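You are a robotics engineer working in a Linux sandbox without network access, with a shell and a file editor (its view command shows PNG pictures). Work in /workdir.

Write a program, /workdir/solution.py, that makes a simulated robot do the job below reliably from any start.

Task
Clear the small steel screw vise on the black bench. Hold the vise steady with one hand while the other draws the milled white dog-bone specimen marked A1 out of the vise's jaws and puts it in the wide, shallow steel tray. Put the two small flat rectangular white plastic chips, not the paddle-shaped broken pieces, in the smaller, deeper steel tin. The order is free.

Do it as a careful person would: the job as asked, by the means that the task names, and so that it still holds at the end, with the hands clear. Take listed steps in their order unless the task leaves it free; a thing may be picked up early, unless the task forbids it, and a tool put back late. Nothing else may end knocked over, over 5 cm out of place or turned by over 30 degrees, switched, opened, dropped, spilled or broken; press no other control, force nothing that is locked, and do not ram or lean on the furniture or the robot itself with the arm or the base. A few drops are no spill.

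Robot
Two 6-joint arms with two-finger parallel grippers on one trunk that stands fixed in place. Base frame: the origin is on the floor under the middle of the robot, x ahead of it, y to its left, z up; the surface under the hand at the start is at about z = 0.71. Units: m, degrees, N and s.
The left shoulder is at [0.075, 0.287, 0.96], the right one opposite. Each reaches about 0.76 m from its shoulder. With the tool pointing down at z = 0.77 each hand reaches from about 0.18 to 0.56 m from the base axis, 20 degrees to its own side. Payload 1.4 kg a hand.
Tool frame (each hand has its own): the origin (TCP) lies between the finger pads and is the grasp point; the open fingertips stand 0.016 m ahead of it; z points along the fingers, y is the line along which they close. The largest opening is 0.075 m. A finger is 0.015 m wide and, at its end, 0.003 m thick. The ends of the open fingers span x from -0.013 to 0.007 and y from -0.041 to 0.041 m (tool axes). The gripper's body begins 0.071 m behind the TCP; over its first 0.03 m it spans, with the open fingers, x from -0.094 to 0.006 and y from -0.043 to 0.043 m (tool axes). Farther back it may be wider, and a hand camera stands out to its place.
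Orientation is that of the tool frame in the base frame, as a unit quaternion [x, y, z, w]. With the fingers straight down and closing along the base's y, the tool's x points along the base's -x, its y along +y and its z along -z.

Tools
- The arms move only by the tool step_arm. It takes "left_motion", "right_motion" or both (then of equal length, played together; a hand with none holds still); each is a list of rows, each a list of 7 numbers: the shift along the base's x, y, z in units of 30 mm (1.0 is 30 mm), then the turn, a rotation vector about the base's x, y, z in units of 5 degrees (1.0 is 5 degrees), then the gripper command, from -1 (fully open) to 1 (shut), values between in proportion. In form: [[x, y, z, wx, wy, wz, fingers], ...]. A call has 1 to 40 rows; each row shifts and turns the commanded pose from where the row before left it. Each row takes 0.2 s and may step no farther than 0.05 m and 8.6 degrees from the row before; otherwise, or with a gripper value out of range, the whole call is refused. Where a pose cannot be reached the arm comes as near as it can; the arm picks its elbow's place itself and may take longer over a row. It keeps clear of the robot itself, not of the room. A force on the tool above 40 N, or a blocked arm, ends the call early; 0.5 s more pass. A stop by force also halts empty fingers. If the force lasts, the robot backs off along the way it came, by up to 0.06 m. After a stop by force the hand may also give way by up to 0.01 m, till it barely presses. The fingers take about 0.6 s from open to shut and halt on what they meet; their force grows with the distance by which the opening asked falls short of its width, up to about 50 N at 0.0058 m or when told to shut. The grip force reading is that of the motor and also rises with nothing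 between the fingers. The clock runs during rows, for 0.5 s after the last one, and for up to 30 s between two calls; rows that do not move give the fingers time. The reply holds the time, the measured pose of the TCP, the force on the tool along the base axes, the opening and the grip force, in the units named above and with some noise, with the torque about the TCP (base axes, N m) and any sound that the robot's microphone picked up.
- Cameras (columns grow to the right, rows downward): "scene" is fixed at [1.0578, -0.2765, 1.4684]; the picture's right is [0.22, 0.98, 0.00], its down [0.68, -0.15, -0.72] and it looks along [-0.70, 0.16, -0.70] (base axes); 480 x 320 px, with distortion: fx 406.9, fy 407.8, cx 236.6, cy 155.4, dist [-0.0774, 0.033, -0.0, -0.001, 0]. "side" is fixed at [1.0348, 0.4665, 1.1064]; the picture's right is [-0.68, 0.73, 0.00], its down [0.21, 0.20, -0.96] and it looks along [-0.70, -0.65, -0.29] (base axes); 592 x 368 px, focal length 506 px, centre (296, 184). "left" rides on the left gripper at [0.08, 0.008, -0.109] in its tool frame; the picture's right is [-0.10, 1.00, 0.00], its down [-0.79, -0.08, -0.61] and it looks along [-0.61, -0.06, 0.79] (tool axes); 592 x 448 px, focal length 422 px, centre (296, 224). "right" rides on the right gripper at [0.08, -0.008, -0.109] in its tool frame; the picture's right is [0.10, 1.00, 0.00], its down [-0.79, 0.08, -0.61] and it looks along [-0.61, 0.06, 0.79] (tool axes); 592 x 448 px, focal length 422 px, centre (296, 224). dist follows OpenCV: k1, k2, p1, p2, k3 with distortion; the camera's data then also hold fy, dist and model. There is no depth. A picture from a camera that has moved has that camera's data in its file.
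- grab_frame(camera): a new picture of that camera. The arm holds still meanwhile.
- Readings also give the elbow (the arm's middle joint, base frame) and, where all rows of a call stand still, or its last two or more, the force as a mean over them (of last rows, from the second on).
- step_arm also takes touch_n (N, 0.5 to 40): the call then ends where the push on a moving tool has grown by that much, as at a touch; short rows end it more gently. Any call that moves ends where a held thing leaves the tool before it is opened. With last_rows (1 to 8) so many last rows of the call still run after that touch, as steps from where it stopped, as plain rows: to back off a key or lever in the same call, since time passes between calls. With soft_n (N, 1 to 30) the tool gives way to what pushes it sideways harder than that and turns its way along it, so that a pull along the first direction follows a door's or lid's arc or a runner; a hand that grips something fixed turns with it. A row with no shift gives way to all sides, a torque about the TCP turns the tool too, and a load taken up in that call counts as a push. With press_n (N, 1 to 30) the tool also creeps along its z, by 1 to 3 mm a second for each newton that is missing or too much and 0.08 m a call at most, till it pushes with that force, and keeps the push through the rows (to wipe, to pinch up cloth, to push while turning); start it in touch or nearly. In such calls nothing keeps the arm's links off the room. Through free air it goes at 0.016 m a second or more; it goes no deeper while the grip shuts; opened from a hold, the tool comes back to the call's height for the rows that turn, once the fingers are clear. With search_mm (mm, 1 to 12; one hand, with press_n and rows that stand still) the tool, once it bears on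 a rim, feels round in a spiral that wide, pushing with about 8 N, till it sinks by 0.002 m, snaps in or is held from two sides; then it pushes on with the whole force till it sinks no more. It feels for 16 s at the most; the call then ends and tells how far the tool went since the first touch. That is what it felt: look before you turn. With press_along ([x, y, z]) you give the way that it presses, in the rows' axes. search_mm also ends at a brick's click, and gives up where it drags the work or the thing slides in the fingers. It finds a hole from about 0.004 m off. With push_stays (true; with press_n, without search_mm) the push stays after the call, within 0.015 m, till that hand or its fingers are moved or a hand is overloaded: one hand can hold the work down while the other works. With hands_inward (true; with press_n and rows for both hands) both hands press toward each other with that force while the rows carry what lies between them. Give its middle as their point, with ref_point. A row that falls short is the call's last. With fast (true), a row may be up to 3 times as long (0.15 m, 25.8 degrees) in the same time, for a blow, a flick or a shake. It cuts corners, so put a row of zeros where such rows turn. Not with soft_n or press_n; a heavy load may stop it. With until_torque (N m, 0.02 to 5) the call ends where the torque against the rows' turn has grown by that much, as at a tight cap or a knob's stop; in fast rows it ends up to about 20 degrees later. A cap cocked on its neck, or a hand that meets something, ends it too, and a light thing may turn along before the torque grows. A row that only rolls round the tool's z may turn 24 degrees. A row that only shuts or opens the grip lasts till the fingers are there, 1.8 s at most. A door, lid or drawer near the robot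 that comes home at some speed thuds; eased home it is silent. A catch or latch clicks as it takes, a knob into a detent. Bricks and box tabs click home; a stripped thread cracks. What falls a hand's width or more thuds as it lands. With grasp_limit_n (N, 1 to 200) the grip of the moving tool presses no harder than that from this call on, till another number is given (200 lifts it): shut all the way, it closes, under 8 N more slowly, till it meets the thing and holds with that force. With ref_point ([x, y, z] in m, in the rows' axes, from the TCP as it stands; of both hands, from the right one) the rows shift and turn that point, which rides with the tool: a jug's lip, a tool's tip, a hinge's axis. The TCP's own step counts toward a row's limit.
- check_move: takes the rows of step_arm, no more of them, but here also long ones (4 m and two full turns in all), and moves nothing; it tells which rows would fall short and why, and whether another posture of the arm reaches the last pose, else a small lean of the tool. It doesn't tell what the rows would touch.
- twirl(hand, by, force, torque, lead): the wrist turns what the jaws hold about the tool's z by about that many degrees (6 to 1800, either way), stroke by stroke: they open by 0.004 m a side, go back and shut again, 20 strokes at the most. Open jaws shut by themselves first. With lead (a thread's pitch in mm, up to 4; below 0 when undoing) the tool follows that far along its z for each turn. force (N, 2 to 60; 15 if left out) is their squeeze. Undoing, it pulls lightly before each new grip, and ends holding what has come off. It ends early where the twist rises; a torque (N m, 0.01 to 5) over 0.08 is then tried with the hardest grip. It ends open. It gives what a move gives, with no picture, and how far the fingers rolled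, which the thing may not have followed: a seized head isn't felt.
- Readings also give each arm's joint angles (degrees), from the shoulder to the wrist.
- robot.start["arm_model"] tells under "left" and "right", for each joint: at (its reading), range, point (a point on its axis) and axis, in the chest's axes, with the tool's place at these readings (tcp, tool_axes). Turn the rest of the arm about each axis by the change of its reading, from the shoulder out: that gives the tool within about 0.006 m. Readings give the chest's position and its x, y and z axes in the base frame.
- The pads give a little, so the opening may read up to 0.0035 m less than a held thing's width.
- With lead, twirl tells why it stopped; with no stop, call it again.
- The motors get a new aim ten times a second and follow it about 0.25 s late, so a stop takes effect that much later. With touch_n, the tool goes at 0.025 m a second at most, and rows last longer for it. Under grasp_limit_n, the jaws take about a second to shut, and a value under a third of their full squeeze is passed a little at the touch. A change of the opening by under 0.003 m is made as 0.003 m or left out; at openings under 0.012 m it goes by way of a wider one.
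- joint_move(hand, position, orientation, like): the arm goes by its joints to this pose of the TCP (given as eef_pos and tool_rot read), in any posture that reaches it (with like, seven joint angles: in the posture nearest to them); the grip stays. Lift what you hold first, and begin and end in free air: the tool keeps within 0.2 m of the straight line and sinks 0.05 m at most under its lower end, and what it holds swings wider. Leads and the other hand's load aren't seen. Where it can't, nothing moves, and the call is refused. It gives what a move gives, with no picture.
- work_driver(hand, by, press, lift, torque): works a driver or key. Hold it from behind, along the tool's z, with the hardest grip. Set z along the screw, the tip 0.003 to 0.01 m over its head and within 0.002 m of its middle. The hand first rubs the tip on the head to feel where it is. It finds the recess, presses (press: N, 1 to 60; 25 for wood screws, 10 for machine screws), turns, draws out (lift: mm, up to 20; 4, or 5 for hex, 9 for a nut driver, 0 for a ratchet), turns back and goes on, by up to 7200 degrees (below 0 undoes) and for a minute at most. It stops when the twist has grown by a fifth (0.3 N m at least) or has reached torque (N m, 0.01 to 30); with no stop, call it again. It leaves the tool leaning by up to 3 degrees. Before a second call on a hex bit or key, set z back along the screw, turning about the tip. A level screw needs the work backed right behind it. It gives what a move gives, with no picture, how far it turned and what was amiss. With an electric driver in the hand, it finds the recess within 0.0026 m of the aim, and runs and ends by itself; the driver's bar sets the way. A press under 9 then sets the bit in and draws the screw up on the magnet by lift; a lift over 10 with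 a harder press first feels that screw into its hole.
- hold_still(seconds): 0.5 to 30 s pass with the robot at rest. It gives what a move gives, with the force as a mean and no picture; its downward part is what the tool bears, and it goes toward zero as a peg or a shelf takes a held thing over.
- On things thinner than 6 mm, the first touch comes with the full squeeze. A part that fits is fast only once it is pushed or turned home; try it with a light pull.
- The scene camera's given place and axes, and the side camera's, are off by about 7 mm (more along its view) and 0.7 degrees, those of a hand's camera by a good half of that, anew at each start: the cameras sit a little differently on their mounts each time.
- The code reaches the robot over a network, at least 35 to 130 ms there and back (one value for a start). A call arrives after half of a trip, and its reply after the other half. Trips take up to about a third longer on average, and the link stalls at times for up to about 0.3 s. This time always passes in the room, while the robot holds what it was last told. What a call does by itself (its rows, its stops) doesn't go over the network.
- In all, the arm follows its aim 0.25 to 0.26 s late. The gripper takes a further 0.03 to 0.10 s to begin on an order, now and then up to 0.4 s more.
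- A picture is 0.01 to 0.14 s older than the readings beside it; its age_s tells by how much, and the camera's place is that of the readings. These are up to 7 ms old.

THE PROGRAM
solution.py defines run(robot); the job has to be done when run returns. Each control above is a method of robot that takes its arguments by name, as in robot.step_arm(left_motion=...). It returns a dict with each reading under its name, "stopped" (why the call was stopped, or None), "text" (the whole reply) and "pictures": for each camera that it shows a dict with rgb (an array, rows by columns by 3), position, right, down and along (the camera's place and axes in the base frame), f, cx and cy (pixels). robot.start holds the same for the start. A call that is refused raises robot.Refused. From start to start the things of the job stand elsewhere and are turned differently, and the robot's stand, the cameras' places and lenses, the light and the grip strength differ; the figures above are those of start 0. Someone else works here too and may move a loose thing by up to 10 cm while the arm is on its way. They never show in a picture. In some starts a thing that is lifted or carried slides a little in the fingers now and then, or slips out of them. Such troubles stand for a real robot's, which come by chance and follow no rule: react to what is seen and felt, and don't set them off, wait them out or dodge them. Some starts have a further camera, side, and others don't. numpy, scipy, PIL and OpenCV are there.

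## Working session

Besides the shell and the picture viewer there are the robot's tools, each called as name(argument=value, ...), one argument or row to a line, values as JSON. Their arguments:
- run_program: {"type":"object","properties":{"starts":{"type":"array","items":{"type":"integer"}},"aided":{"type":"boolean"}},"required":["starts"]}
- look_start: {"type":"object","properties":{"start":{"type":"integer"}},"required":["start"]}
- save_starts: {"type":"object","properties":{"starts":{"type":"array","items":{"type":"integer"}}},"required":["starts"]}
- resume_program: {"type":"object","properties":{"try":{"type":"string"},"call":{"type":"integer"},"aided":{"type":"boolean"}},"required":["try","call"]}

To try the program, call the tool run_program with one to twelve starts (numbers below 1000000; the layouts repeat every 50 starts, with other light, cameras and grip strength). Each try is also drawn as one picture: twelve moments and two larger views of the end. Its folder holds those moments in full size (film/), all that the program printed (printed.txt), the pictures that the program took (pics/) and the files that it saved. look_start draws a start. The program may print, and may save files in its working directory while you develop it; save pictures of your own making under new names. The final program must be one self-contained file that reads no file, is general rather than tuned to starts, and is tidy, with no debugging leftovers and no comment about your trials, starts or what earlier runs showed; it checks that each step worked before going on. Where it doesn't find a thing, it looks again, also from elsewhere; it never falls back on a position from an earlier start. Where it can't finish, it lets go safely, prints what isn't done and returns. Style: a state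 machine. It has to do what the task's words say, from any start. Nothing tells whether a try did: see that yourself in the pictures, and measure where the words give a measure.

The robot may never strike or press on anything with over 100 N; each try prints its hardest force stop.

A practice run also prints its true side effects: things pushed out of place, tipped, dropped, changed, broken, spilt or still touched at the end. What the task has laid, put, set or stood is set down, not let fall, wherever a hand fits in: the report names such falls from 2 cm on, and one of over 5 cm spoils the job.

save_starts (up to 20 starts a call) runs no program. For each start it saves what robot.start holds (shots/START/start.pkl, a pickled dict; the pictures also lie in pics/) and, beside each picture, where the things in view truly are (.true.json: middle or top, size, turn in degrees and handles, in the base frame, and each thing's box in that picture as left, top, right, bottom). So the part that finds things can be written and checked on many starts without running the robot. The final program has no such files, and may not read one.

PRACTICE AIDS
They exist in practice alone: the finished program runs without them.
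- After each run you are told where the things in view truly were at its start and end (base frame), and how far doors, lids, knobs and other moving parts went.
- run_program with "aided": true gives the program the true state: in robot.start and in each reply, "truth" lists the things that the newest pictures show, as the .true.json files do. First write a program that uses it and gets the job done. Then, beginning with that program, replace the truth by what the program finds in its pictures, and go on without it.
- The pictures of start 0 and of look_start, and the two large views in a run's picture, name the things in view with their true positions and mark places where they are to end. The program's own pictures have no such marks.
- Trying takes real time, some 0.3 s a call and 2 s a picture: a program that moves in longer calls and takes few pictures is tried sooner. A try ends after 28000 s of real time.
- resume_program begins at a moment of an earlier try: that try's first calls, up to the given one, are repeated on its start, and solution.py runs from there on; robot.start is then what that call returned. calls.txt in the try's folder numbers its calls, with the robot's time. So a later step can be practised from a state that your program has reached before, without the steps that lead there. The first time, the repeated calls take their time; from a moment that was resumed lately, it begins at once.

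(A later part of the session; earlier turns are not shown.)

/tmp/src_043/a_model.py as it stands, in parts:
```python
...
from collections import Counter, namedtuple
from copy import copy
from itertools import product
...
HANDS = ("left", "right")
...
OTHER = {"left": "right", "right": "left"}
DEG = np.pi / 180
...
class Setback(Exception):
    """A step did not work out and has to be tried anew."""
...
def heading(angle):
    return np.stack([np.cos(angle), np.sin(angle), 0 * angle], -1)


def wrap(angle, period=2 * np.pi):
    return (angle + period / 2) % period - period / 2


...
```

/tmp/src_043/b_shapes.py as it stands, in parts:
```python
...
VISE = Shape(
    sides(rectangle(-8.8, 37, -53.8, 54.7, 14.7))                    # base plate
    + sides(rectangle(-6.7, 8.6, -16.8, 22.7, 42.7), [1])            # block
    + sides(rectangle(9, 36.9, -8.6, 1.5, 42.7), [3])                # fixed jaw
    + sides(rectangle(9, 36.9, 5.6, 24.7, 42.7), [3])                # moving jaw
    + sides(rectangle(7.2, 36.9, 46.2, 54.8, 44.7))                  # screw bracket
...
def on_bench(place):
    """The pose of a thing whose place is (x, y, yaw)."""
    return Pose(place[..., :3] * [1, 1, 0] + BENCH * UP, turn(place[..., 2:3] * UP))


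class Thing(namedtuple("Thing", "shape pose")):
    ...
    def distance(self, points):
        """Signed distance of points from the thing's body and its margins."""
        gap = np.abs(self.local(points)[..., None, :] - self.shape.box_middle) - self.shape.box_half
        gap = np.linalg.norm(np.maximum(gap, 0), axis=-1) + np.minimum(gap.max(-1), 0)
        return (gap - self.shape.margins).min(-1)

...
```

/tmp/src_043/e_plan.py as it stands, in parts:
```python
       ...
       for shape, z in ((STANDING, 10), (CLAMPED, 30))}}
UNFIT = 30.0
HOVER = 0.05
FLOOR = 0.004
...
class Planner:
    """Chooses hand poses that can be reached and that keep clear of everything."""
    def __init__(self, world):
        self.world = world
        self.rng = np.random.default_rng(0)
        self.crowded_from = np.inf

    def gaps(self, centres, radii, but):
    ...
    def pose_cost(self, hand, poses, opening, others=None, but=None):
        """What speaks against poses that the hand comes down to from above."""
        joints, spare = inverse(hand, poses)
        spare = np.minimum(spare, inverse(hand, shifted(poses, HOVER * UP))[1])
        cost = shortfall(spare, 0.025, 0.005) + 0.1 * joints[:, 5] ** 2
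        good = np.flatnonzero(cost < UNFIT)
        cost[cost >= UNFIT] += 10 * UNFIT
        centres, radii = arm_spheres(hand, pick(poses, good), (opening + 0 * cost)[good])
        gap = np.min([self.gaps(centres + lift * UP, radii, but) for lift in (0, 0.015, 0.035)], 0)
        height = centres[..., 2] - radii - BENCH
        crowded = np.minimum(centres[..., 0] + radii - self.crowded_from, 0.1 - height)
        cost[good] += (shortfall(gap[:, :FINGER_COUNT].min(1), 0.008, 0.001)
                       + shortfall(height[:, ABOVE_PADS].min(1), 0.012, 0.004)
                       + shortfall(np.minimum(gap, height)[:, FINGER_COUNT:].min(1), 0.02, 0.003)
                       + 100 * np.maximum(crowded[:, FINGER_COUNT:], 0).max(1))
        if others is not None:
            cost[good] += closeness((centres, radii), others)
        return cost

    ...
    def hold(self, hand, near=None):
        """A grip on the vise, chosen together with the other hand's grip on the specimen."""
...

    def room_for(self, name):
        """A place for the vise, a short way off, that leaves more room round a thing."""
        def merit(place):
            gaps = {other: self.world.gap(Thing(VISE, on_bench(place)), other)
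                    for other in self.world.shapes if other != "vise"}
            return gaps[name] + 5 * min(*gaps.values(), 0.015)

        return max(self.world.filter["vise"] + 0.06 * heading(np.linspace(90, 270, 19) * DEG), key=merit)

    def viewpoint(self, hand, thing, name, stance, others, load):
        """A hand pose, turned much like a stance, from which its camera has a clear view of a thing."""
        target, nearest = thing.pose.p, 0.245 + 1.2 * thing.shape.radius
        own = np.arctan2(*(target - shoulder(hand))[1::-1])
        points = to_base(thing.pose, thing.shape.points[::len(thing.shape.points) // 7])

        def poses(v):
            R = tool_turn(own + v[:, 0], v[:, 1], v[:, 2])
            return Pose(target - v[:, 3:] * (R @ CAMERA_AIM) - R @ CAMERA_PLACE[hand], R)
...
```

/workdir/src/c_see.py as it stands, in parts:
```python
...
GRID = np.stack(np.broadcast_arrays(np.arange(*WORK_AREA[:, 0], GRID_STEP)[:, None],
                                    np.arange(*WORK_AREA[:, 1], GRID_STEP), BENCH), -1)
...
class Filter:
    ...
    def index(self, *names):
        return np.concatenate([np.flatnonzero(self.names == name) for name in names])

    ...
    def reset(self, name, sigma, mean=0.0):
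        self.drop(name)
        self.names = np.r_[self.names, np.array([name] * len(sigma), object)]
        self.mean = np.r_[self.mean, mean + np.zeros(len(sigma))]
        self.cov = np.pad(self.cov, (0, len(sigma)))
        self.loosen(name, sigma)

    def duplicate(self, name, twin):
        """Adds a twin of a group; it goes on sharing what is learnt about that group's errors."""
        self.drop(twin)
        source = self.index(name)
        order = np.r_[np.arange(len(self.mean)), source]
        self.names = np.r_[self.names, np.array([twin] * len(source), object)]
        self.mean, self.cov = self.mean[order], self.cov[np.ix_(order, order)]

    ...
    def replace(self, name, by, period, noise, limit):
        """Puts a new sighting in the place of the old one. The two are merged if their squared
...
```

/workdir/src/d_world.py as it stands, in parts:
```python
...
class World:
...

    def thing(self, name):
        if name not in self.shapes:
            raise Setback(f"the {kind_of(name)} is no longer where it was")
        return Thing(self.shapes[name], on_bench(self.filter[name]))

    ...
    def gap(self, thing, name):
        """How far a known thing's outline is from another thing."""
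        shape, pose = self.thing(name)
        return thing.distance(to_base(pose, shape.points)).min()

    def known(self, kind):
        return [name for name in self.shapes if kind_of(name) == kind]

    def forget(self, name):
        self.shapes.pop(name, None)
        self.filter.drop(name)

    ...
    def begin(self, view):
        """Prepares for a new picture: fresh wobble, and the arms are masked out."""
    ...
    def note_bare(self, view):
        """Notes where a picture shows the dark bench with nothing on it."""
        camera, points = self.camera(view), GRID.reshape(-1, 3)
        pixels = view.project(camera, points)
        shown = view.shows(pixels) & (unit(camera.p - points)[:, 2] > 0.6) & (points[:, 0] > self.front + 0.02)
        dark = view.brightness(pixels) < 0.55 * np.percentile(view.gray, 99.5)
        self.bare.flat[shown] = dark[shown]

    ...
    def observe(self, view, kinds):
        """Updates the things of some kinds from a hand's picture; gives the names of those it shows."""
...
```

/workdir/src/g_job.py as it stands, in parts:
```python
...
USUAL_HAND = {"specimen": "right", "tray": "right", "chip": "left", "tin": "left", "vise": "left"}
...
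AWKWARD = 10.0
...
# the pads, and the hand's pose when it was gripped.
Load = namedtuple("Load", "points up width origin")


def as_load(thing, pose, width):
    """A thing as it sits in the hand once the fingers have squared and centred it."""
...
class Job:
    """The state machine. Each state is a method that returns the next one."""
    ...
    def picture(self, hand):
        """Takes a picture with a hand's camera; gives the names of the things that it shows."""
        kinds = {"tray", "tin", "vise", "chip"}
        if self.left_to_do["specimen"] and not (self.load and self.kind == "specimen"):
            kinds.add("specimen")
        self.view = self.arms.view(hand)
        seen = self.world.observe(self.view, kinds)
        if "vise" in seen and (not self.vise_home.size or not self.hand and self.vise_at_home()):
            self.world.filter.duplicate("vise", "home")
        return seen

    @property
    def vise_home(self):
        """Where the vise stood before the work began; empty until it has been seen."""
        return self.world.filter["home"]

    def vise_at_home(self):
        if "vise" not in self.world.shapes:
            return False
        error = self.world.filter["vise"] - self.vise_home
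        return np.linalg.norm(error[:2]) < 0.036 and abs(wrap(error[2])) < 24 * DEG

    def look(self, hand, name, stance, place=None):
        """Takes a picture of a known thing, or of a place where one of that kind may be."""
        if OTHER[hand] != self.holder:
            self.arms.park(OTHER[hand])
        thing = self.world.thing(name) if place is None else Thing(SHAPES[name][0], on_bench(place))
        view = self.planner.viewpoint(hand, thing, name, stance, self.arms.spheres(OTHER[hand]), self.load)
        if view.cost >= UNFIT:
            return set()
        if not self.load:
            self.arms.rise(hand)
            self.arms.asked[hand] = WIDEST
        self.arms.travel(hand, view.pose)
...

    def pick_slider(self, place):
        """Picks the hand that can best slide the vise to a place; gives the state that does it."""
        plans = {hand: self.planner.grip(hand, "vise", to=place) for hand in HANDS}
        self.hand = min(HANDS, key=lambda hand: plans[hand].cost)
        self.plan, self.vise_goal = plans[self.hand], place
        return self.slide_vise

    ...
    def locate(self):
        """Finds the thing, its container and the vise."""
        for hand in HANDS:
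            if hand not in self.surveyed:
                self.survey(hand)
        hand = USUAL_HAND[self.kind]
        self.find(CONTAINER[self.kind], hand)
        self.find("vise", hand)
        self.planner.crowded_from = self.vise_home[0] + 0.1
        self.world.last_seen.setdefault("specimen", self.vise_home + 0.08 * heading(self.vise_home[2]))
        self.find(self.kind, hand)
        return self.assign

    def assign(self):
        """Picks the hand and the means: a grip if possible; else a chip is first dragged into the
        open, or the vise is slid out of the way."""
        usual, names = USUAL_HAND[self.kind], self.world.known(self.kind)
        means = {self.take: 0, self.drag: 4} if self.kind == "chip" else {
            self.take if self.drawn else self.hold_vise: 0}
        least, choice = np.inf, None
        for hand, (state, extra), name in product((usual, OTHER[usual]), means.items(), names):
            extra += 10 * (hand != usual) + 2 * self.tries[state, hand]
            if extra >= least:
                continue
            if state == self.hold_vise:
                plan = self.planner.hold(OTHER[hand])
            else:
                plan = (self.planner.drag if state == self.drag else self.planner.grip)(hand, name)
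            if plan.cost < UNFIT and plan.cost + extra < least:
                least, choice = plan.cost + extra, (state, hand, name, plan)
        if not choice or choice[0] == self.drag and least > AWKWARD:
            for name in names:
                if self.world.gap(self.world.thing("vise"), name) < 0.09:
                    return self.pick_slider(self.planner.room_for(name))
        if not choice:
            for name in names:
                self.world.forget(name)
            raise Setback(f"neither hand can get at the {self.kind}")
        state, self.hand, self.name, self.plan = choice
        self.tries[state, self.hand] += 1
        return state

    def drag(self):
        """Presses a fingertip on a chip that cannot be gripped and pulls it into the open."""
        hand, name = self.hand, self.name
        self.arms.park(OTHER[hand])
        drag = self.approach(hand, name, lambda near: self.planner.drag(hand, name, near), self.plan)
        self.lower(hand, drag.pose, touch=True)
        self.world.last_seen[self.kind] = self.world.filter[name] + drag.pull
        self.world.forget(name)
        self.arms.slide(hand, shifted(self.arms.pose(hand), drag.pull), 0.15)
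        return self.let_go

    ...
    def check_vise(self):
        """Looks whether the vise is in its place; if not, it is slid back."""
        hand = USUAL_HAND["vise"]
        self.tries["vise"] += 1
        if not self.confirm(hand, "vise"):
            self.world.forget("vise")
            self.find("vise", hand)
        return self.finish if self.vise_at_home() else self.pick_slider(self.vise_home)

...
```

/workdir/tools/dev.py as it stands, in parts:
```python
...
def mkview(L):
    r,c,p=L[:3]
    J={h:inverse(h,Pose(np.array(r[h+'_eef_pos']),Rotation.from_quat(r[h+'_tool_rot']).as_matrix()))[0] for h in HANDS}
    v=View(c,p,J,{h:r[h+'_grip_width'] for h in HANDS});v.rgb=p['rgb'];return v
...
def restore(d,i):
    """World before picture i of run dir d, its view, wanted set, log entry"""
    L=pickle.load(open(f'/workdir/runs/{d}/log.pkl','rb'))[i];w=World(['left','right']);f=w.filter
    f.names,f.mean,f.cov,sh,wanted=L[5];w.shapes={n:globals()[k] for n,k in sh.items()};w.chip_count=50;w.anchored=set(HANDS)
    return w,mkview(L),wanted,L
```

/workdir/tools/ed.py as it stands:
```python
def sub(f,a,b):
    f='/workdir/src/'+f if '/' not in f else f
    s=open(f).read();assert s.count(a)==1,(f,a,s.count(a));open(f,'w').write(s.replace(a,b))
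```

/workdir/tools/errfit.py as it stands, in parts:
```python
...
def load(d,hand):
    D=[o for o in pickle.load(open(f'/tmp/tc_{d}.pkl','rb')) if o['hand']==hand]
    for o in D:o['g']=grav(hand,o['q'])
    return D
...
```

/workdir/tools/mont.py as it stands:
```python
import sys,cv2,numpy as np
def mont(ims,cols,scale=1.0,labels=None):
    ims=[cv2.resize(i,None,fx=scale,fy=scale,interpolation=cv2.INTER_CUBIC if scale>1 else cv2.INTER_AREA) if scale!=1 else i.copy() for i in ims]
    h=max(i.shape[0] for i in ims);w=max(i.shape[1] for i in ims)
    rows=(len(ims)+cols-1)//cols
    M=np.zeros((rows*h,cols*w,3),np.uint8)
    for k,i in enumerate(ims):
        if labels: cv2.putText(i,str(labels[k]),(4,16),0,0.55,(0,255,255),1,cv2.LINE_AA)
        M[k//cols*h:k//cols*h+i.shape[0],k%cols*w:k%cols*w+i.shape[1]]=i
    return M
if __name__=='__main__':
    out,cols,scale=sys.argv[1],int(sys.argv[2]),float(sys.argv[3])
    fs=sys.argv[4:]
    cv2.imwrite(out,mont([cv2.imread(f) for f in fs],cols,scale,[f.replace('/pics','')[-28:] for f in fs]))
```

```bash
cd /workdir && rm -rf /tmp/src_044 && cp -r src /tmp/src_044 && python3 - <<'EOF'
exec(open('/workdir/tools/ed.py').read())
sub('a_model.py','from copy import copy','from copy import copy, deepcopy')
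# world: home, suppose
sub('d_world.py','''    def thing(self, name):
        if name not in self.shapes:''','''    @property
    def home(self):
        """Where the vise stood before the work began; empty until it has been seen."""
        return self.filter["home"]

    def with_vise_at(self, place):
        """A copy of the world as it would be after the vise was slid to a place."""
        world = copy(self)
        world.filter = deepcopy(self.filter)
        world.filter.mean[self.filter.index("vise")] = place
        world.bare = self.bare | (self.thing("vise").distance(GRID) < 0.03)
        return world

    def thing(self, name):
        if name not in self.shapes:''')
# planner
sub('e_plan.py','''        self.rng = np.random.default_rng(0)
        self.crowded_from = np.inf
''','''        self.rng = np.random.default_rng(0)
''')
sub('e_plan.py','''        crowded = np.minimum(centres[..., 0] + radii - self.crowded_from, 0.1 - height)
''','''        # Other things crowd the bench beyond the vise, so the hand's body stays high there.
        crowded_from = self.world.home[:1].min(initial=np.inf) + 0.1
        crowded = np.minimum(centres[..., 0] + radii - crowded_from, 0.1 - height)
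''')
s=open('/workdir/src/e_plan.py').read()
a=s.index('    def room_for(self, name):');b=s.index('    def viewpoint(')
s=s[:a]+'''    def places_for_vise(self):
        """The places at and near its home that the vise can be slid to without pushing anything,
        each with the length of the way."""
        world, start = self.world, self.world.filter["vise"]
        for place in world.home + VISE_SHIFTS:
            way = np.r_[(place - start)[:2], wrap(place[2] - start[2])]
            gaps = np.array([[world.gap(Thing(VISE, on_bench(start + share * way)), other)
                              for other in world.shapes if other != "vise"] for share in np.linspace(0, 1, 9)])
            length = np.linalg.norm(way[:2])
            if length > 0.025 and place[0] > world.front + 0.06 and (gaps > np.minimum(gaps[0] - 0.002, 0.01)).all():
                yield place, length

'''+s[b:]
s=s.replace('''UNFIT = 30.0
''','''VISE_SHIFTS = np.vstack([np.zeros(3), 0.06 * heading(np.linspace(90, 270, 7) * DEG),
                         0.12 * heading(np.linspace(120, 240, 5) * DEG)])
UNFIT = 30.0
''')
s=s.replace('''            length = np.linalg.norm(way[:2])
            if length > 0.025 and place[0] > world.front + 0.06 and (gaps > np.minimum(gaps[0] - 0.002, 0.01)).all():
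''','''            length, clear = np.linalg.norm(way[:2]), (gaps > np.minimum(gaps[0] - 0.002, 0.01)).all()
            if clear and length > 0.025 and place[0] > world.front + 0.06:
''')
open('/workdir/src/e_plan.py','w').write(s)
# job
sub('g_job.py','''        if "vise" in seen and (not self.vise_home.size or not self.hand and self.vise_at_home()):
            self.world.filter.duplicate("vise", "home")
        return seen

    @property
    def vise_home(self):
        """Where the vise stood before the work began; empty until it has been seen."""
        return self.world.filter["home"]

''','''        if "vise" in seen and (not self.world.home.size or not self.hand and self.vise_at_home()):
            self.world.filter.duplicate("vise", "home")
        return seen

''')
sub('g_job.py','self.world.filter["vise"] - self.vise_home','self.world.filter["vise"] - self.world.home')
sub('g_job.py','''        self.planner.crowded_from = self.vise_home[0] + 0.1
        self.world.last_seen.setdefault("specimen", self.vise_home + 0.08 * heading(self.vise_home[2]))
''','''        self.world.last_seen.setdefault("specimen", self.world.home + 0.08 * heading(self.world.home[2]))
''')
sub('g_job.py','self.pick_slider(self.vise_home)','self.pick_slider(self.world.home)')
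s=open('/workdir/src/g_job.py').read()
a=s.index('    def assign(self):');b=s.index('    def drag(self):')
s=s[:a]+'''    def assign(self):
        """Picks the hand and the means. If there is none, or only an awkward drag, the vise is
        first slid to a place where it allows a better one."""
        means = self.best_means(self.planner)
        if not means.state or means.state == self.drag and means.cost > AWKWARD:
            least, best = means.cost - 1, None
            for place, length in self.planner.places_for_vise():
                cost = self.best_means(Planner(self.world.with_vise_at(place)), least).cost + 20 * length
                if cost < least:
                    least, best = cost, place
            if best is not None:
                return self.pick_slider(best)
        if not means.state:
            for name in self.world.known(self.kind):
                self.world.forget(name)
            raise Setback(f"neither hand can get at the {self.kind}")
        _, state, self.hand, self.name, self.plan = means
        self.tries[state, self.hand] += 1
        return state

'''+s[b:]
s=s.replace('''    def pick_slider(self, place):''','''    # Choosing

    def best_means(self, planner, limit=np.inf):
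        """The cheapest way under a limit to get at the wanted thing: a grip, or for a chip a drag
        into the open. The less usual hand and what was tried before cost extra."""
        usual, best = USUAL_HAND[self.kind], Means(limit, None, None, None, None)
        states = {self.take: 0, self.drag: 4} if self.kind == "chip" else {
            self.take if self.drawn else self.hold_vise: 0}
        for hand, (state, extra), name in product((usual, OTHER[usual]), states.items(),
                                                  self.world.known(self.kind)):
            extra += 10 * (hand != usual) + 2 * self.tries[state, hand]
            if extra >= best.cost:
                continue
            if state == self.hold_vise:
                plan = planner.hold(OTHER[hand])
            else:
                plan = (planner.drag if state == self.drag else planner.grip)(hand, name)
            if plan.cost < UNFIT and plan.cost + extra < best.cost:
                best = Means(plan.cost + extra, state, hand, name, plan)
        return best

    def pick_slider(self, place):''')
s=s.replace('''Load = namedtuple("Load", "points up width origin")
''','''Load = namedtuple("Load", "points up width origin")
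# A way to get at a thing: its cost, the state that carries it out, the hand, the thing and the plan.
Means = namedtuple("Means", "cost state hand name plan")
''')
open('/workdir/src/g_job.py','w').write(s)
EOF
grep -n "vise_home\|crowded_from\|room_for" src/*.py; awk 'length>112{print FILENAME": "FNR": "length}' src/*.py; tools/build.sh dev && echo built
cat > tools/slidetest.py <<'EOF'
# what assign would choose after picture i of a run
from dev import *
d,i,kind=sys.argv[1],int(sys.argv[2]),sys.argv[3]
LOG=pickle.load(open(f'/workdir/runs/{d}/log.pkl','rb'))
w,v,wanted,L=restore(d,i)
w.front=0.36
if not w.home.size:
    h=[restore(d,j)[0].filter['vise'] for j in [int(sys.argv[4])]][0];w.filter.reset('home',[1e-3]*3,h)
for j in range(max(4,i-14),i):
    if len(LOG[j])>5 and LOG[j][1] in HANDS:
        u=restore(d,j)[0];u.bare=w.bare;vv=mkview(LOG[j]);u.begin(vv);u.note_bare(vv)
w.observe(v,wanted)
class R:start={'pictures':{'left':0,'right':0}}
J=Job(R);J.world=w;J.planner=Planner(w);J.kind=kind
print({n:w.filter[n] for n in w.shapes},'home',w.home)
t=time.time();m=J.best_means(J.planner);print('now',round(m.cost,1),m.state and m.state.__name__,m.hand,round(time.time()-t,1))
for place,length in J.planner.places_for_vise():
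    t=time.time();m=J.best_means(Planner(w.with_vise_at(place)))
    print(np.round((place-w.home)[:2]*1e3),round(length*1e3),round(m.cost,1),m.state and m.state.__name__,m.hand,round(time.time()-t,1))
EOF
cd tools; (timeout 280 python3 slidetest.py 044_start88 26 specimen > /tmp/a.txt 2>&1 &) ; timeout 280 python3 slidetest.py 044_start88 41 specimen; sleep 5; cat /tmp/a.txt
```

```text
src/e_plan.py:115:        crowded_from = self.world.home[:1].min(initial=np.inf) + 0.1
src/e_plan.py:116:        crowded = np.minimum(centres[..., 0] + radii - crowded_from, 0.1 - height)
built
{'tin': array([0.531, 0.35 , 2.574]), 'specimen': array([0.719, 0.068, 3.081]), 'tray': array([ 0.522, -0.285,  1.624]), 'vise': array([0.557, 0.216, 5.848])} home [0.609 0.065 0.026]
now inf None None 4.2
[0. 0.] 160 20.6 hold_vise left 4.2
[ 0. 60.] 105 inf None None 4.3
[-30.  52.] 102 inf None None 5.0
[-52.  30.] 121 inf None None 5.3
[-60.   0.] 151 18.9 hold_vise left 5.4
[-52. -30.] 181 14.0 hold_vise left 6.1
[-30. -52.] 204 12.0 hold_vise left 5.3
[  0. -60.] 217 14.1 hold_vise left 4.1
[-60. 104.] 48 inf None None 4.6
[-104.   60.] 105 16.2 hold_vise left 4.1
[-120.    0.] 166 15.1 hold_vise left 4.0
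[-104.  -60.] 217 13.0 hold_vise left 4.3
[ -60. -104.] 255 11.2 hold_vise left 5.2
{'vise': array([ 0.598,  0.117, -0.324]), 'chip 1': array([0.526, 0.14 , 2.072]), 'tin': array([0.534, 0.347, 2.575]), 'specimen': array([0.721, 0.066, 3.118]), 'chip 2': array([0.525, 0.247, 1.752]), 'tray': array([ 0.522, -0.287,  1.617])} home [0.611 0.063 0.023]
now inf None None 5.4
[0. 0.] 55 22.2 hold_vise left 5.0
[-60.   0.] 72 17.9 hold_vise left 6.4
[-52. -30.] 93 14.2 hold_vise left 7.2
[-30. -52.] 107 12.3 hold_vise left 6.0
[  0. -60.] 115 14.9 hold_vise left 4.8
[-104.  -60.] 146 13.9 hold_vise left 5.3
[ -60. -104.] 165 11.7 hold_vise left 6.0
```

```bash
cd /workdir && python3 tools/mont.py v/a.png 2 0.9 runs/044_start81/o43.jpg runs/044_start88/o31.jpg
```

```text
(no output)
```

View /workdir/v/a.png

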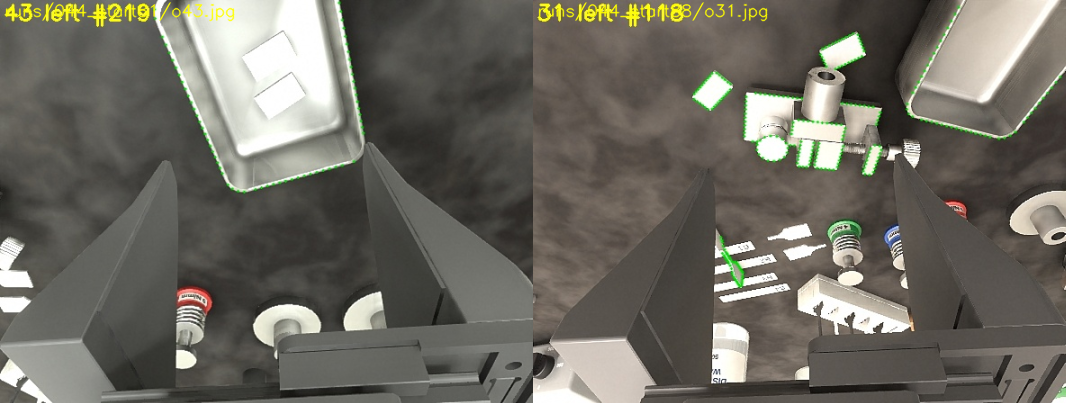

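```bash
cd /workdir && python3 - <<'EOF'
exec(open('/workdir/tools/ed.py').read())
sub('g_job.py','''        """Picks the hand and the means. If there is none, or only an awkward drag, the vise is
        first slid to a place where it allows a better one."""
        means = self.best_means(self.planner)
        if not means.state or means.state == self.drag and means.cost > AWKWARD:
''','''        """Picks the hand and the means. If there is none, or only an awkward drag or one that has
        failed twice, the vise is first slid to a place where it allows a better one."""
        means = self.best_means(self.planner)
        awkward = means.state == self.drag and means.cost > AWKWARD
        if not means.state or awkward or self.tries[means.state, means.hand] > 1:
''')
EOF
awk 'length>112{print FILENAME": "FNR": "length}' src/*.py; tools/build.sh dev && echo built; cat tools/fault.py
```

```text
built


# ---- fault injection: drop the load once per kind
import random
_dropped=set();_rnd=random.Random()
_slide=Arms.slide
def _faulty(A,hand,goal,*a,**k):
    job=_S['job']
    if job.load and hand==job.hand and job.kind not in _dropped and A.pose(hand).p[2]>CRUISE-0.02 and np.linalg.norm(goal.p-A.pose(hand).p)>0.08:
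        _dropped.add(job.kind);s=A.pose(hand);u=_rnd.uniform(0.0,0.5)
        _slide(A,hand,Pose(s.p+u*(goal.p-s.p),s.R),0.8)
        _p('DROP',job.kind,_d(A.pose(hand)));A.fingers(hand,A.opening(hand)+0.008);A.fingers(hand,0.0)
    return _slide(A,hand,goal,*a,**k)
Arms.slide=_faulty
```

run_program(
  starts=[88,138,130,505,73,74],
  aided=true,
)

```text
start 88: the program ran to its end; ended at 334 s after 187 calls; force stops 0; side effects: none; picture: runs/045_start88/film.png
truly, at the start (base frame, m): lower grip middle [0.607, 0.047, 0.732], turned -90.0 degrees; dog-bone specimen middle [0.694, 0.049, 0.721], turned -94.0 degrees; steel sample tray middle [0.511, -0.3, 0.727], turned -89.0 degrees; plastic offcut middle [0.529, 0.234, 0.712], turned -82.0 degrees; scrap tin middle [0.54, 0.334, 0.735], turned 146.0 degrees; plastic offcut middle [0.526, 0.127, 0.712], turned -63.0 degrees; lower grip clamp screw middle [0.629, 0.127, 0.74], turned to 480.0 degrees (shut 0.0, open 1320.0); lower grip jaw middle [0.63, 0.062, 0.739], slid to 0.002 (shut 0.0, open 0.006); green buffer plunger middle [0.73, 0.187, 0.764], slid to -0.0 (shut 0.0, open 0.019); spring buffer middle [0.73, 0.187, 0.73], turned -68.0 degrees; spent specimen piece middle [0.715, 0.125, 0.711], turned -180.0 degrees; red buffer plunger middle [0.738, 0.3, 0.764], slid to -0.0 (shut 0.0, open 0.019); blue buffer plunger middle [0.758, 0.247, 0.764], slid to -0.0 (shut 0.0, open 0.019)
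truly, at the end (base frame, m): lower grip middle [0.607, 0.047, 0.732], turned -87.0 degrees; dog-bone specimen middle [0.498, -0.256, 0.715], turned -88.0 degrees; steel sample tray middle [0.511, -0.299, 0.727], turned -89.0 degrees; plastic offcut middle [0.525, 0.347, 0.716], turned 40.0 degrees; scrap tin middle [0.54, 0.334, 0.735], turned 146.0 degrees; plastic offcut middle [0.542, 0.331, 0.716], turned 48.0 degrees
truly, parts that move: lower grip clamp screw turns from 0 (shut) to 1320 (open) degrees: 480 at the start, 480 to 480.1 on the way, 480.1 at the end; lower grip jaw slides from 0 (shut) to 6 (open) mm: 2 at the start, 2 to 2 on the way, 2 at the end; green buffer plunger slides from 0 (shut) to 19 (open) mm: -0 at the start, -0 to -0 on the way, -0 at the end; red buffer plunger slides from 0 (shut) to 19 (open) mm: -0 at the start, -0 to -0 on the way, -0 at the end; blue buffer plunger slides from 0 (shut) to 19 (open) mm: -0 at the start, -0 to -0 on the way, -0 at the end; first strip end turns from 0 (shut) to 90 (open) degrees: 0 at the start, 0 to 0 on the way, 0 at the end; second strip end turns from 0 (shut) to 90 (open) degrees: 0 at the start, 0 to 0 on the way, 0 at the end; third bench drawer slides from 0 (shut) to 370 (open) mm: 0 at the start, 0 to 0 on the way, 0 at the end

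start 138: the program ran to its end; ended at 344 s after 184 calls; force stops 0; side effects: none; picture: runs/045_start138/film.png
truly, at the start (base frame, m): lower grip middle [0.607, 0.047, 0.732], turned -90.0 degrees; dog-bone specimen middle [0.694, 0.049, 0.721], turned -94.0 degrees; steel sample tray middle [0.511, -0.3, 0.727], turned -89.0 degrees; plastic offcut middle [0.529, 0.234, 0.712], turned -82.0 degrees; scrap tin middle [0.54, 0.334, 0.735], turned 146.0 degrees; plastic offcut middle [0.526, 0.127, 0.712], turned -63.0 degrees; lower grip clamp screw middle [0.629, 0.127, 0.74], turned to 480.0 degrees (shut 0.0, open 1320.0); lower grip jaw middle [0.63, 0.062, 0.739], slid to 0.002 (shut 0.0, open 0.006); green buffer plunger middle [0.73, 0.187, 0.764], slid to -0.0 (shut 0.0, open 0.019); spring buffer middle [0.73, 0.187, 0.73], turned -68.0 degrees; spent specimen piece middle [0.715, 0.125, 0.711], turned -180.0 degrees; red buffer plunger middle [0.738, 0.3, 0.764], slid to -0.0 (shut 0.0, open 0.019)
truly, at the end (base frame, m): lower grip middle [0.607, 0.048, 0.732], turned -90.0 degrees; dog-bone specimen middle [0.5, -0.247, 0.715], turned -96.0 degrees; steel sample tray middle [0.511, -0.3, 0.727], turned -89.0 degrees; plastic offcut middle [0.525, 0.346, 0.716], turned 45.0 degrees; scrap tin middle [0.54, 0.334, 0.735], turned 146.0 degrees; plastic offcut middle [0.542, 0.331, 0.716], turned 49.0 degrees
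truly, parts that move: lower grip clamp screw turns from 0 (shut) to 1320 (open) degrees: 480 at the start, 480 to 480 on the way, 480 at the end; lower grip jaw slides from 0 (shut) to 6 (open) mm: 2 at the start, 2 to 2 on the way, 2 at the end; green buffer plunger slides from 0 (shut) to 19 (open) mm: -0 at the start, -0 to -0 on the way, -0 at the end; red buffer plunger slides from 0 (shut) to 19 (open) mm: -0 at the start, -0 to -0 on the way, -0 at the end; first strip end turns from 0 (shut) to 90 (open) degrees: 0 at the start, 0 to 0 on the way, 0 at the end; second strip end turns from 0 (shut) to 90 (open) degrees: 0 at the start, 0 to 0 on the way, 0 at the end; blue buffer plunger slides from 0 (shut) to 19 (open) mm: -0 at the start, -0 to -0 on the way, -0 at the end; third bench drawer slides from 0 (shut) to 370 (open) mm: 0 at the start, 0 to 0 on the way, 0 at the end

start 130: the program ran to its end; ended at 501 s after 255 calls; force stops 0; side effects: none; picture: runs/045_start130/film.png
truly, at the start (base frame, m): lower grip middle [0.607, 0.047, 0.732], turned -90.0 degrees; dog-bone specimen middle [0.694, 0.049, 0.721], turned -94.0 degrees; steel sample tray middle [0.498, -0.169, 0.727], turned 179.0 degrees; plastic offcut middle [0.654, 0.218, 0.712], turned -155.0 degrees; scrap tin middle [0.509, 0.312, 0.735], turned 75.0 degrees; plastic offcut middle [0.684, 0.028, 0.712], turned 64.0 degrees; lower grip clamp screw middle [0.629, 0.127, 0.74], turned to 480.0 degrees (shut 0.0, open 1320.0)
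truly, at the end (base frame, m): lower grip middle [0.608, 0.042, 0.732], turned -89.0 degrees; dog-bone specimen middle [0.477, -0.151, 0.724], turned -130.0 degrees; steel sample tray middle [0.498, -0.169, 0.727], turned 179.0 degrees; plastic offcut middle [0.512, 0.312, 0.716], turned 171.0 degrees; scrap tin middle [0.509, 0.312, 0.735], turned 75.0 degrees; plastic offcut middle [0.512, 0.331, 0.718], turned 82.0 degrees
truly, parts that move: lower grip clamp screw turns from 0 (shut) to 1320 (open) degrees: 480 at the start, 479.8 to 480.9 on the way, 479.8 at the end; lower grip jaw slides from 0 (shut) to 6 (open) mm: 2 at the start, 2 to 2 on the way, 2 at the end; green buffer plunger slides from 0 (shut) to 19 (open) mm: -0 at the start, -0 to -0 on the way, -0 at the end; first strip end turns from 0 (shut) to 90 (open) degrees: 0 at the start, 0 to 0 on the way, 0 at the end; second strip end turns from 0 (shut) to 90 (open) degrees: 0 at the start, 0 to 0 on the way, 0 at the end; blue buffer plunger slides from 0 (shut) to 19 (open) mm: -0 at the start, -0 to -0 on the way, -0 at the end; stirrer plate heat dial turns from 270 (shut) to 0 (open) degrees: 270 at the start, 270 to 270 on the way, 270 at the end; stirrer plate stir dial turns from 0 (shut) to 180 (open) degrees: 0 at the start, 0 to 0 on the way, 0 at the end

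start 505: the program ran to its end; ended at 792 s after 412 calls; force stops 1, the hardest at 40 N; side effects: none; picture: runs/045_start505/film.png
truly, at the start (base frame, m): lower grip middle [0.607, -0.003, 0.732], turned -90.0 degrees; dog-bone specimen middle [0.695, 0.009, 0.713], turned 178.0 degrees; steel sample tray middle [0.504, -0.206, 0.727], turned -52.0 degrees; plastic offcut middle [0.534, 0.06, 0.712], turned 8.0 degrees; scrap tin middle [0.586, 0.215, 0.735], turned 97.0 degrees; plastic offcut middle [0.692, -0.015, 0.712], turned 7.0 degrees; lower grip clamp screw middle [0.629, 0.077, 0.74], turned to 480.0 degrees (shut 0.0, open 1320.0); lower grip jaw middle [0.63, 0.012, 0.739], slid to 0.002 (shut 0.0, open 0.006)
truly, at the end (base frame, m): lower grip middle [0.601, -0.011, 0.732], turned -92.0 degrees; dog-bone specimen middle [0.496, -0.193, 0.715], turned 82.0 degrees; steel sample tray middle [0.504, -0.206, 0.727], turned -52.0 degrees; plastic offcut middle [0.584, 0.214, 0.716], turned 1.0 degrees; scrap tin middle [0.586, 0.215, 0.735], turned 97.0 degrees; plastic offcut middle [0.596, 0.191, 0.716], turned -6.0 degrees
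truly, parts that move: lower grip clamp screw turns from 0 (shut) to 1320 (open) degrees: 480 at the start, 479.9 to 480.5 on the way, 480.5 at the end; lower grip jaw slides from 0 (shut) to 6 (open) mm: 2 at the start, 2 to 2 on the way, 2 at the end; green buffer plunger slides from 0 (shut) to 19 (open) mm: -0 at the start, -0 to -0 on the way, -0 at the end; first strip end turns from 0 (shut) to 90 (open) degrees: -0 at the start, -0 to -0 on the way, 0 at the end; second strip end turns from 0 (shut) to 90 (open) degrees: 0 at the start, 0 to 0 on the way, 0 at the end; blue buffer plunger slides from 0 (shut) to 19 (open) mm: -0 at the start, -0 to -0 on the way, -0 at the end; red buffer plunger slides from 0 (shut) to 19 (open) mm: -0 at the start, -0 to -0 on the way, -0 at the end; third strip end turns from 0 (shut) to 90 (open) degrees: 0 at the start, 0 to 0 on the way, 0 at the end
Setback: a move was stopped in row 5 (left hand): the force on the tool passed its limit at 40 N (the readings are from after the stop); the commanded pose is now the measured one.
Setback: the left hand's fingers did not close on the chip.

start 73: the program ran to its end; ended at 463 s after 258 calls; force stops 0; side effects: none; picture: runs/045_start73/film.png
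truly, at the start (base frame, m): lower grip middle [0.607, 0.047, 0.732], turned -90.0 degrees; dog-bone specimen middle [0.694, 0.049, 0.721], turned -94.0 degrees; steel sample tray middle [0.551, -0.305, 0.727], turned 125.0 degrees; plastic offcut middle [0.463, 0.113, 0.712], turned -40.0 degrees; scrap tin middle [0.474, 0.306, 0.735], turned -171.0 degrees; plastic offcut middle [0.523, 0.127, 0.712], turned 149.0 degrees; lower grip clamp screw middle [0.629, 0.127, 0.74], turned to 480.0 degrees (shut 0.0, open 1320.0); lower grip jaw middle [0.63, 0.062, 0.739], slid to 0.002 (shut 0.0, open 0.006); green buffer plunger middle [0.73, 0.187, 0.764], slid to -0.0 (shut 0.0, open 0.019); spring buffer middle [0.73, 0.187, 0.73], turned -68.0 degrees; spent specimen piece middle [0.715, 0.125, 0.711], turned 180.0 degrees; red buffer plunger middle [0.738, 0.3, 0.764], slid to -0.0 (shut 0.0, open 0.019); blue buffer plunger middle [0.758, 0.247, 0.764], slid to -0.0 (shut 0.0, open 0.019)
truly, at the end (base frame, m): lower grip middle [0.607, 0.048, 0.732], turned -88.0 degrees; dog-bone specimen middle [0.574, -0.306, 0.724], turned 77.0 degrees; steel sample tray middle [0.551, -0.305, 0.727], turned 125.0 degrees; plastic offcut middle [0.479, 0.306, 0.716], turned -76.0 degrees; scrap tin middle [0.474, 0.306, 0.735], turned -171.0 degrees; plastic offcut middle [0.457, 0.294, 0.718], turned -171.0 degrees
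truly, parts that move: lower grip clamp screw turns from 0 (shut) to 1320 (open) degrees: 480 at the start, 480 to 480.1 on the way, 480.1 at the end; lower grip jaw slides from 0 (shut) to 6 (open) mm: 2 at the start, 2 to 2 on the way, 2 at the end; green buffer plunger slides from 0 (shut) to 19 (open) mm: -0 at the start, -0 to -0 on the way, -0 at the end; red buffer plunger slides from 0 (shut) to 19 (open) mm: -0 at the start, -0 to -0 on the way, -0 at the end; blue buffer plunger slides from 0 (shut) to 19 (open) mm: -0 at the start, -0 to -0 on the way, -0 at the end; first strip end turns from 0 (shut) to 90 (open) degrees: 0 at the start, 0 to 0 on the way, 0 at the end; second strip end turns from 0 (shut) to 90 (open) degrees: 0 at the start, 0 to 0 on the way, 0 at the end; stirrer plate heat dial turns from 270 (shut) to 0 (open) degrees: 270 at the start, 270 to 270 on the way, 270 at the end

start 74: the program ran to its end; ended at 661 s after 320 calls; force stops 0; side effects: none; picture: runs/045_start74/film.png
truly, at the start (base frame, m): lower grip middle [0.607, -0.053, 0.732], turned -90.0 degrees; dog-bone specimen middle [0.694, -0.051, 0.721], turned -94.0 degrees; steel sample tray middle [0.518, -0.394, 0.727], turned -52.0 degrees; plastic offcut middle [0.497, 0.042, 0.712], turned -144.0 degrees; scrap tin middle [0.618, 0.323, 0.735], turned -56.0 degrees; plastic offcut middle [0.549, 0.16, 0.712], turned -116.0 degrees; lower grip jaw middle [0.63, -0.038, 0.739], slid to 0.002 (shut 0.0, open 0.006); lower grip clamp screw middle [0.629, 0.027, 0.74], turned to 480.0 degrees (shut 0.0, open 1320.0)
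truly, at the end (base frame, m): lower grip middle [0.616, -0.055, 0.732], turned -89.0 degrees; dog-bone specimen middle [0.509, -0.392, 0.715], turned -98.0 degrees; steel sample tray middle [0.518, -0.394, 0.727], turned -52.0 degrees; plastic offcut middle [0.613, 0.325, 0.716], turned -156.0 degrees; scrap tin middle [0.618, 0.323, 0.735], turned -56.0 degrees; plastic offcut middle [0.631, 0.303, 0.716], turned 32.0 degrees
truly, parts that move: lower grip jaw slides from 0 (shut) to 6 (open) mm: 2 at the start, 2 to 2 on the way, 2 at the end; lower grip clamp screw turns from 0 (shut) to 1320 (open) degrees: 480 at the start, 478.8 to 480 on the way, 478.8 at the end; green buffer plunger slides from 0 (shut) to 19 (open) mm: -0 at the start, -0 to -0 on the way, -0 at the end; first strip end turns from 0 (shut) to 90 (open) degrees: 0 at the start, 0 to 0 on the way, -0 at the end; second strip end turns from 0 (shut) to 90 (open) degrees: 0 at the start, 0 to 0 on the way, 0 at the end; blue buffer plunger slides from 0 (shut) to 19 (open) mm: -0 at the start, -0 to -0 on the way, -0 at the end; red buffer plunger slides from 0 (shut) to 19 (open) mm: -0 at the start, -0 to -0 on the way, -0 at the end; third bench drawer slides from 0 (shut) to 370 (open) mm: 0 at the start, 0 to 0 on the way, 0 at the end
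Setback: the right hand's fingers did not close on the specimen.
```

```bash
cd /workdir && python3 tools/sum.py 045_start130 045_start505 045_start73 045_start74 | cut -c1-330; awk '/STATE take specimen/{n++} n==1' runs/045_start74/dev.txt | head -32 | cut -c1-180
```

```text
045_start130 p4Lv p5Lv p6Lvc p7Lv p9Rv8c10t p10Rvct p12Rvt p13Rvct p14Rvt p15Rvct p16Lvct4 p17Lcn p18Lvcn p19Lc4n p20Lvct9n p21Rv8c8sc p22Rvcnsc p23Rvcs p24Rt7s5c5 p25Rv6c7t5n9s5c5 p26Rvts 
  hold_vise specl#56 p27Rv4c5 (578 51 36.6 y3 l30 t40) s1.2/1.2/1.2 w26 o46 c14.2 sp67 d(1 0 4) w27.2 g18 
  take specl#67 p28Lv4s6 (687 58 21.7 y-15 l-12 t48) s1.5/1.3/1.2 w2 o27 c10.9 sp16 d(-1 1 -2) w1.6 g25 put specl#84 p29Lt4 p30Lt 
  take chipl#112 p31Lc6 (650 225 15.4 y24 l0 t35) s1.5/1.2/1.2 w18 o38 c0.7 sp29 d(6 2 1) w17.2 g17 put chipl#132 p32Lv5n4 p33Lnc6 
  slide_vise chipl#153 p34Lv (578 58 39.1 y1 l-10 t23) s1.2/1.2/1.1 w26 o46 c0.3 sp30 d(0 0 -1) w27.2 g18 p35Ltcv 
  take chipl#176 p36Lc4 (678 40 13.9 y-19 l0 t47) s1.3/1.4/1.2 w30 o49 c4.7 sp9 d(3 -1 0) w29.2 g18 put chipl#198 p37Ln4 p38Ln 
  check_vise chipl#219 p39Lt4v4 
  slide_vise chipl#221 p40L p41Ltv80 p42Lv (618 -29 19.9 y-21 l4 t49) s1.3/1.3/1.1 w46 o65 c5.9 sp34 d(-2 0 -1) w46.8 g17 
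  check_vise chipl#252 p43Ltv 
  finish chipl#254
045_start505 p4Lv p5Lv4 p6Lv p7Lvs p9Lv4nc p10Lvnc p11Ln p12Lv4sn p13Rv20s22n23c20 p14Rvsnc p15Rvsnc p17Rc9t p18Rs4n5c4t p19Rvsnct p20Rvs4t4 
  slide_vise Nonel#41 p21Lv5s6 (574 26 38.9 y3 l-12 t25) s1.3/1.3/1.2 w26 o46 c0.3 sp30 d(0 0 -1) w27.3 g17 p22Rs4n4c4tv 
  hold_vise specl#68 p23Rsv (554 -26 37.1 y5 l24 t39) s1.2/1.2/1.2 w26 o46 c5.4 sp113 d(-1 0 -1) w26.0 g17 
  take specl#80 p24Ls6 (674 41 13.7 y-7 l0 t48) s1.6/1.3/1.1 w20 o40 c4.7 sp11 d(-2 -1 -1) w19.2 g16 put specl#102 p25Lt8 p26Lt 
  take chipl#130 p27Ln5c4v5 (532 85 16.2 y10 l0 t13) s1.1/1.1/1.1 w18 o38 c0.1 sp29 d(1 1 -2) w17.1 g17 put chipl#152 p28Ln6 p29Ln p30Lntv4 p31Lnv p32L p33Ln4 p34Ln4v4 p35Lt4v4 p36Ln4v4 p37Lt5 p38Ltvc 
  take chipl#208 p39L !!a move was stopped in row 5 (left hand): the force on the tool passed its limit at 40 N (the readings are from!! 
  take chipl#217 p40L p41Lvc (675 18 13.5 y-11 l0 t49) s1.5/1.7/1.5 w18 o38 c8.6 sp6 d(0 1 1) w0.0 g13 !!the left hand's fingers did not close on the chip!! p42Ltv p43Ltv p44Ltv p45Ln5v6 p46Ln p47Lntv p48Lv4 p49Lv4 p50Lv5 p51Ltv p52Lnv p53Rtv p54Ltv p55Lntv p56Rtvc 
  slide_vise chipr#290 p57Rvc (553 -22 39.1 y6 l10 t22) s1.2/1.2/1.1 w26 o46 c0.3 sp30 d(2 1 0) w27.4 g17 p58Ltv 
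  drag chipl#315 p59Lc p60Lvc 
  take chipl#341 p61Lc (652 72 14.3 y6 l0 t44) s1.7/1.2/1.2 w18 o38 c1.5 sp22 d(2 0 -1) w17.1 g17 put chipl#364 p62Ln5 p63Ln 
  check_vise chipl#387 p64Lt4v 
  slide_vise chipl#389 p65Ltv (521 -4 38.9 y3 l-10 t25) s1.2/1.1/1.0 w26 o46 c0.3 sp57 d(-1 1 -1) w27.4 g17 
  check_vise chipl#409 p66Ltv 
  finish chipl#411
045_start73 p4Lv p5Lv p6Lv p7Lvs p9R p10R p11R p12R p14R p15R p16R p17R p18Lv5s4c p19Ls5c4nc p20Lv4c4nc4 p21Ln p22Lv5s4cnc5 p23Rv11s14c8c9 p24Rvscnc p25Rvs p27Rs9t p28Rs4t p29Rs4c4n8c5t p30Rt 
  hold_vise specl#62 p31Rv5 (573 53 36.8 y3 l28 t40) s1.3/1.3/1.2 w26 o46 c12.6 sp68 d(-2 -1 -0) w26.6 g16 
  take specl#74 p32L p33Lv5s6 (684 59 19.2 y-19 l-14 t46) s1.7/1.7/1.7 w2 o27 c9.0 sp8 d(2 -2 -0) w1.5 g32 put specl#106 
  hand_over specl#112 p34Lv5t5 p35Rv6c4ct4s 
  take specr#132 p36Rvs4 (483 -130 19.0 y89 l-0 t-3) s1.2/1.1/1.1 w2 o27 c0.2 sp57 d(-1 -1 -2) w1.5 g20 put specr#148 p37Rt6 p38Rvt 
  take chipl#169 p39Lcc (461 119 16.0 y-40 l0 t-0) s1.1/1.2/1.3 w18 o38 c0.0 sp53 d(1 -1 0) w17.0 g17 put chipl#190 p40Ln p41Lcn p42Lcn 
  take chipl#215 p43Lv4c4 (519 133 16.0 y-31 l0 t6) s1.1/1.2/1.1 w18 o38 c0.0 sp28 d(0 0 2) w17.0 g16 put chipl#234 p44Ln p45Ln 
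  check_vise chipl#255 p46Lv5t6 
  finish chipl#257
045_start74 p4Lv p5Lv p6Lv5 p7Lvs p9Lnc p10Lnc p11Ln p12Lnc p13Rv6s7n27c17 p14Rvsn p15Rvs p17Rt p18Rt p19Rsn4ct p20Rt 
  hold_vise specr#42 p21L p22Lv7s7 (617 4 46.7 y1 l-8 t55) s1.4/1.5/1.5 w9 o20 c14.7 sp69 d(-3 3 -3) w8.9 g17 
  take specr#61 p23R p24Rs (694 -48 19.1 y10 l15 t47) s1.9/2.1/1.9 w2 o27 c9.7 sp6 d(2 -1 -1) w0.0 g46 !!the right hand's fingers did not close on the specimen!! p25Rvn4cc p26Rvncs p27Rvs p28Rt p29Rn4c4tcs4 p30Rt 
  slide_vise specr#106 p31Rvs4 (584 -47 38.9 y-1 l12 t25) s1.2/1.2/1.2 w26 o46 c0.3 sp30 d(-2 1 -2) w27.3 g17 p32Rn4ccsv 
  hold_vise specr#128 p33Ls5v4 (611 59 40.3 y-87 l4 t55) s1.2/1.4/1.2 w30 o50 c10.6 sp14 d(-1 0 -2) w30.2 g17 
  take specr#142 p34Rs5 (680 -32 13.5 y9 l0 t49) s1.4/1.3/1.1 w20 o40 c8.6 sp6 d(4 2 2) w19.2 g18 put specr#160 p35Rt p36Rt4 
  take chipl#184 p37Lc4v5 (503 48 16.1 y36 l0 t12) s1.1/1.1/1.0 w18 o38 c0.2 sp28 d(1 0 1) w17.3 g16 put chipl#205 p38Ln7 p39Lnc p40Ln 
  take chipl#232 p41Lc4v5 (555 167 16.0 y-114 l0 t-2) s1.1/1.1/1.2 w18 o38 c0.3 sp30 d(2 -1 1) w17.0 g18 put chipl#252 p42Ln p43Ln p44Ln 
  check_vise chipl#279 p45Lv6 
  slide_vise chipr#281 p46R p47Rn5 p48Rn p49Rnv p50Rnv (642 -69 37.8 y54 l-12 t37) s1.3/1.2/1.1 w26 o46 c0.4 sp28 d(-1 2 -1) w27.3 g16 
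  check_vise chipr#316 p51Lv 
  finish chipr#319
STATE take specimen right #61
   PLAN grip right specimen (695 -47 18.8 y10 l15 t48) s2.2/2.4/1.9 w2 o27 c10.0 sp6 0.4s
      #62 141s r n28 d[480.4 438.2 -66.5] -> (646 -68 164.3 y10 l15 t47) w27.0 g0 F[-5. -2.  0.]  
      #63 144s r n11 d[ 49.4  21.3 -95.5] -> (701 -45 78.6 y10 l15 t49) w27.0 g0 F[ 1. -1.  2.]  
      #64 145s r n3 d[-6.5 -2.3 -9.7] -> (692 -48 59.9 y10 l15 t47) w27.0 g0 F[0. 0. 1.]  
   PIC 23 #65 right -vise -specimen -tin -chip 1 -tray  0.6s
      #66 147s r n3 d[ 0.1  0.1 20. ] -> (686 -50 56.4 y9 l14 t45) w27.0 g0 F[ 1. -0. -3.]  
      #67 149s r n5 d[ 6.8  2.3 39.7] -> (695 -46 102.8 y10 l15 t48) w27.0 g0 F[-1. -0. -2.]  
      #68 151s r n9 d[-50.  -20.7  57.2] -> (647 -66 162.7 y10 l15 t48) w27.0 g0 F[-2. -0. -1.]  
      #69 155s r n16 d[-78.2 -90.8  68. ] -> (571 -154 230.1 y65 l-21 t18) w74.8 g0 F[ 5.  1. -0.]  
   PIC 24 #70 right -vise specimen[728 -46 357]i3e(9 7 2) -tin -chip 1 -tray  0.4s
   PLAN grip right specimen (694 -48 19.1 y10 l15 t47) s1.9/2.1/1.9 w2 o27 c9.7 sp6 0.4s
      #71 160s r n16 d[ 77.9  87.9 -72.5] -> (647 -69 175.3 y10 l14 t48) w27.3 g0 F[-1. -1.  1.]  
      #72 163s r n12 d[  47.8   21.1 -106. ] -> (697 -48 68.0 y10 l15 t48) w27.3 g0 F[-5. -3.  2.]  
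      #73 164s r n3 d[-2.7 -0.3  1.1] -> (695 -48 66.6 y10 l15 t47) w27.3 g0 F[2. 0. 1.]  
      #74 165s r n2 d[ -0.5   0.2 -15. ] -> (694 -47 58.5 y10 l15 t47) w27.3 g0 F[-5. -2.  2.]  
      #75 166s r n2 d[ -0.1  -0.4 -15. ] -> (693 -49 38.2 y9 l15 t47) w27.3 g0 F[-11.  -4.   3.]  
      #76 167s r n2 d[ 1.   1.3 -7.7] -> (693 -48 29.8 y9 l15 t47) w27.3 g0 F[-5. -2.  2.]  
      #77 168s r n2 d[ 1.8  0.6 -4.3] -> (695 -46 25.9 y10 l15 t48) w27.3 g0 F[ 4.  2. -0.]  
      #78 169s r n2 d[-0.9 -1.5 -4. ] -> (696 -47 24.4 y10 l15 t48) w27.3 g0 F[-3. -1.  1.]  
      #79 170s r n2 d[-1.9 -1.1 -3.9] -> (696 -47 22.4 y10 l15 t48) w27.3 g0 F[0. 0. 3.]  
      #80 171s r n2 d[-2.2 -0.6 -3.2] -> (696 -47 22.2 y10 l15 t48) w27.3 g0 F[4. 2. 2.]  
      #81 172s r n2 d[-1.7 -0.4 -3. ] -> (696 -46 22.1 y10 l15 t48) w27.3 g0 F[2. 1. 3.]  
      #82 173s r n2 d[-1.3 -1.4 -2.9] -> (696 -47 21.8 y10 l15 t48) w27.3 g0 F[0. 0. 2.]  
      #83 174s r n2 d[-2.  -0.4 -2.6] -> (696 -47 21.9 y10 l15 t48) w27.3 g0 F[4. 1. 2.]  
      #84 177s r n3 d[0. 0. 0.] -> (696 -49 18.2 y9 l15 t47) w0.0 g46 F[0. 1. 2.]  
SETBACK the right hand's fingers did not close on the specimen
STATE recover specimen right #84
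STATE let_go specimen right #84
      #85 178s r n3 d[ 0.  0. 20.] -> (690 -51 19.5 y9 l14 t46) w0.0 g46 F[ 8.  2. -4.]  
      #86 180s r n5 d[ 5.6  1.8 39.8] -> (685 -53 42.0 y9 l14 t44) w0.0 g46 F[-7. -3. -2.]  
      #87 181s r n5 d[11.3  3.7 39.6] -> (697 -49 88.2 y10 l15 t48) w0.0 g46 F[ 6.  2. -1.]  
```

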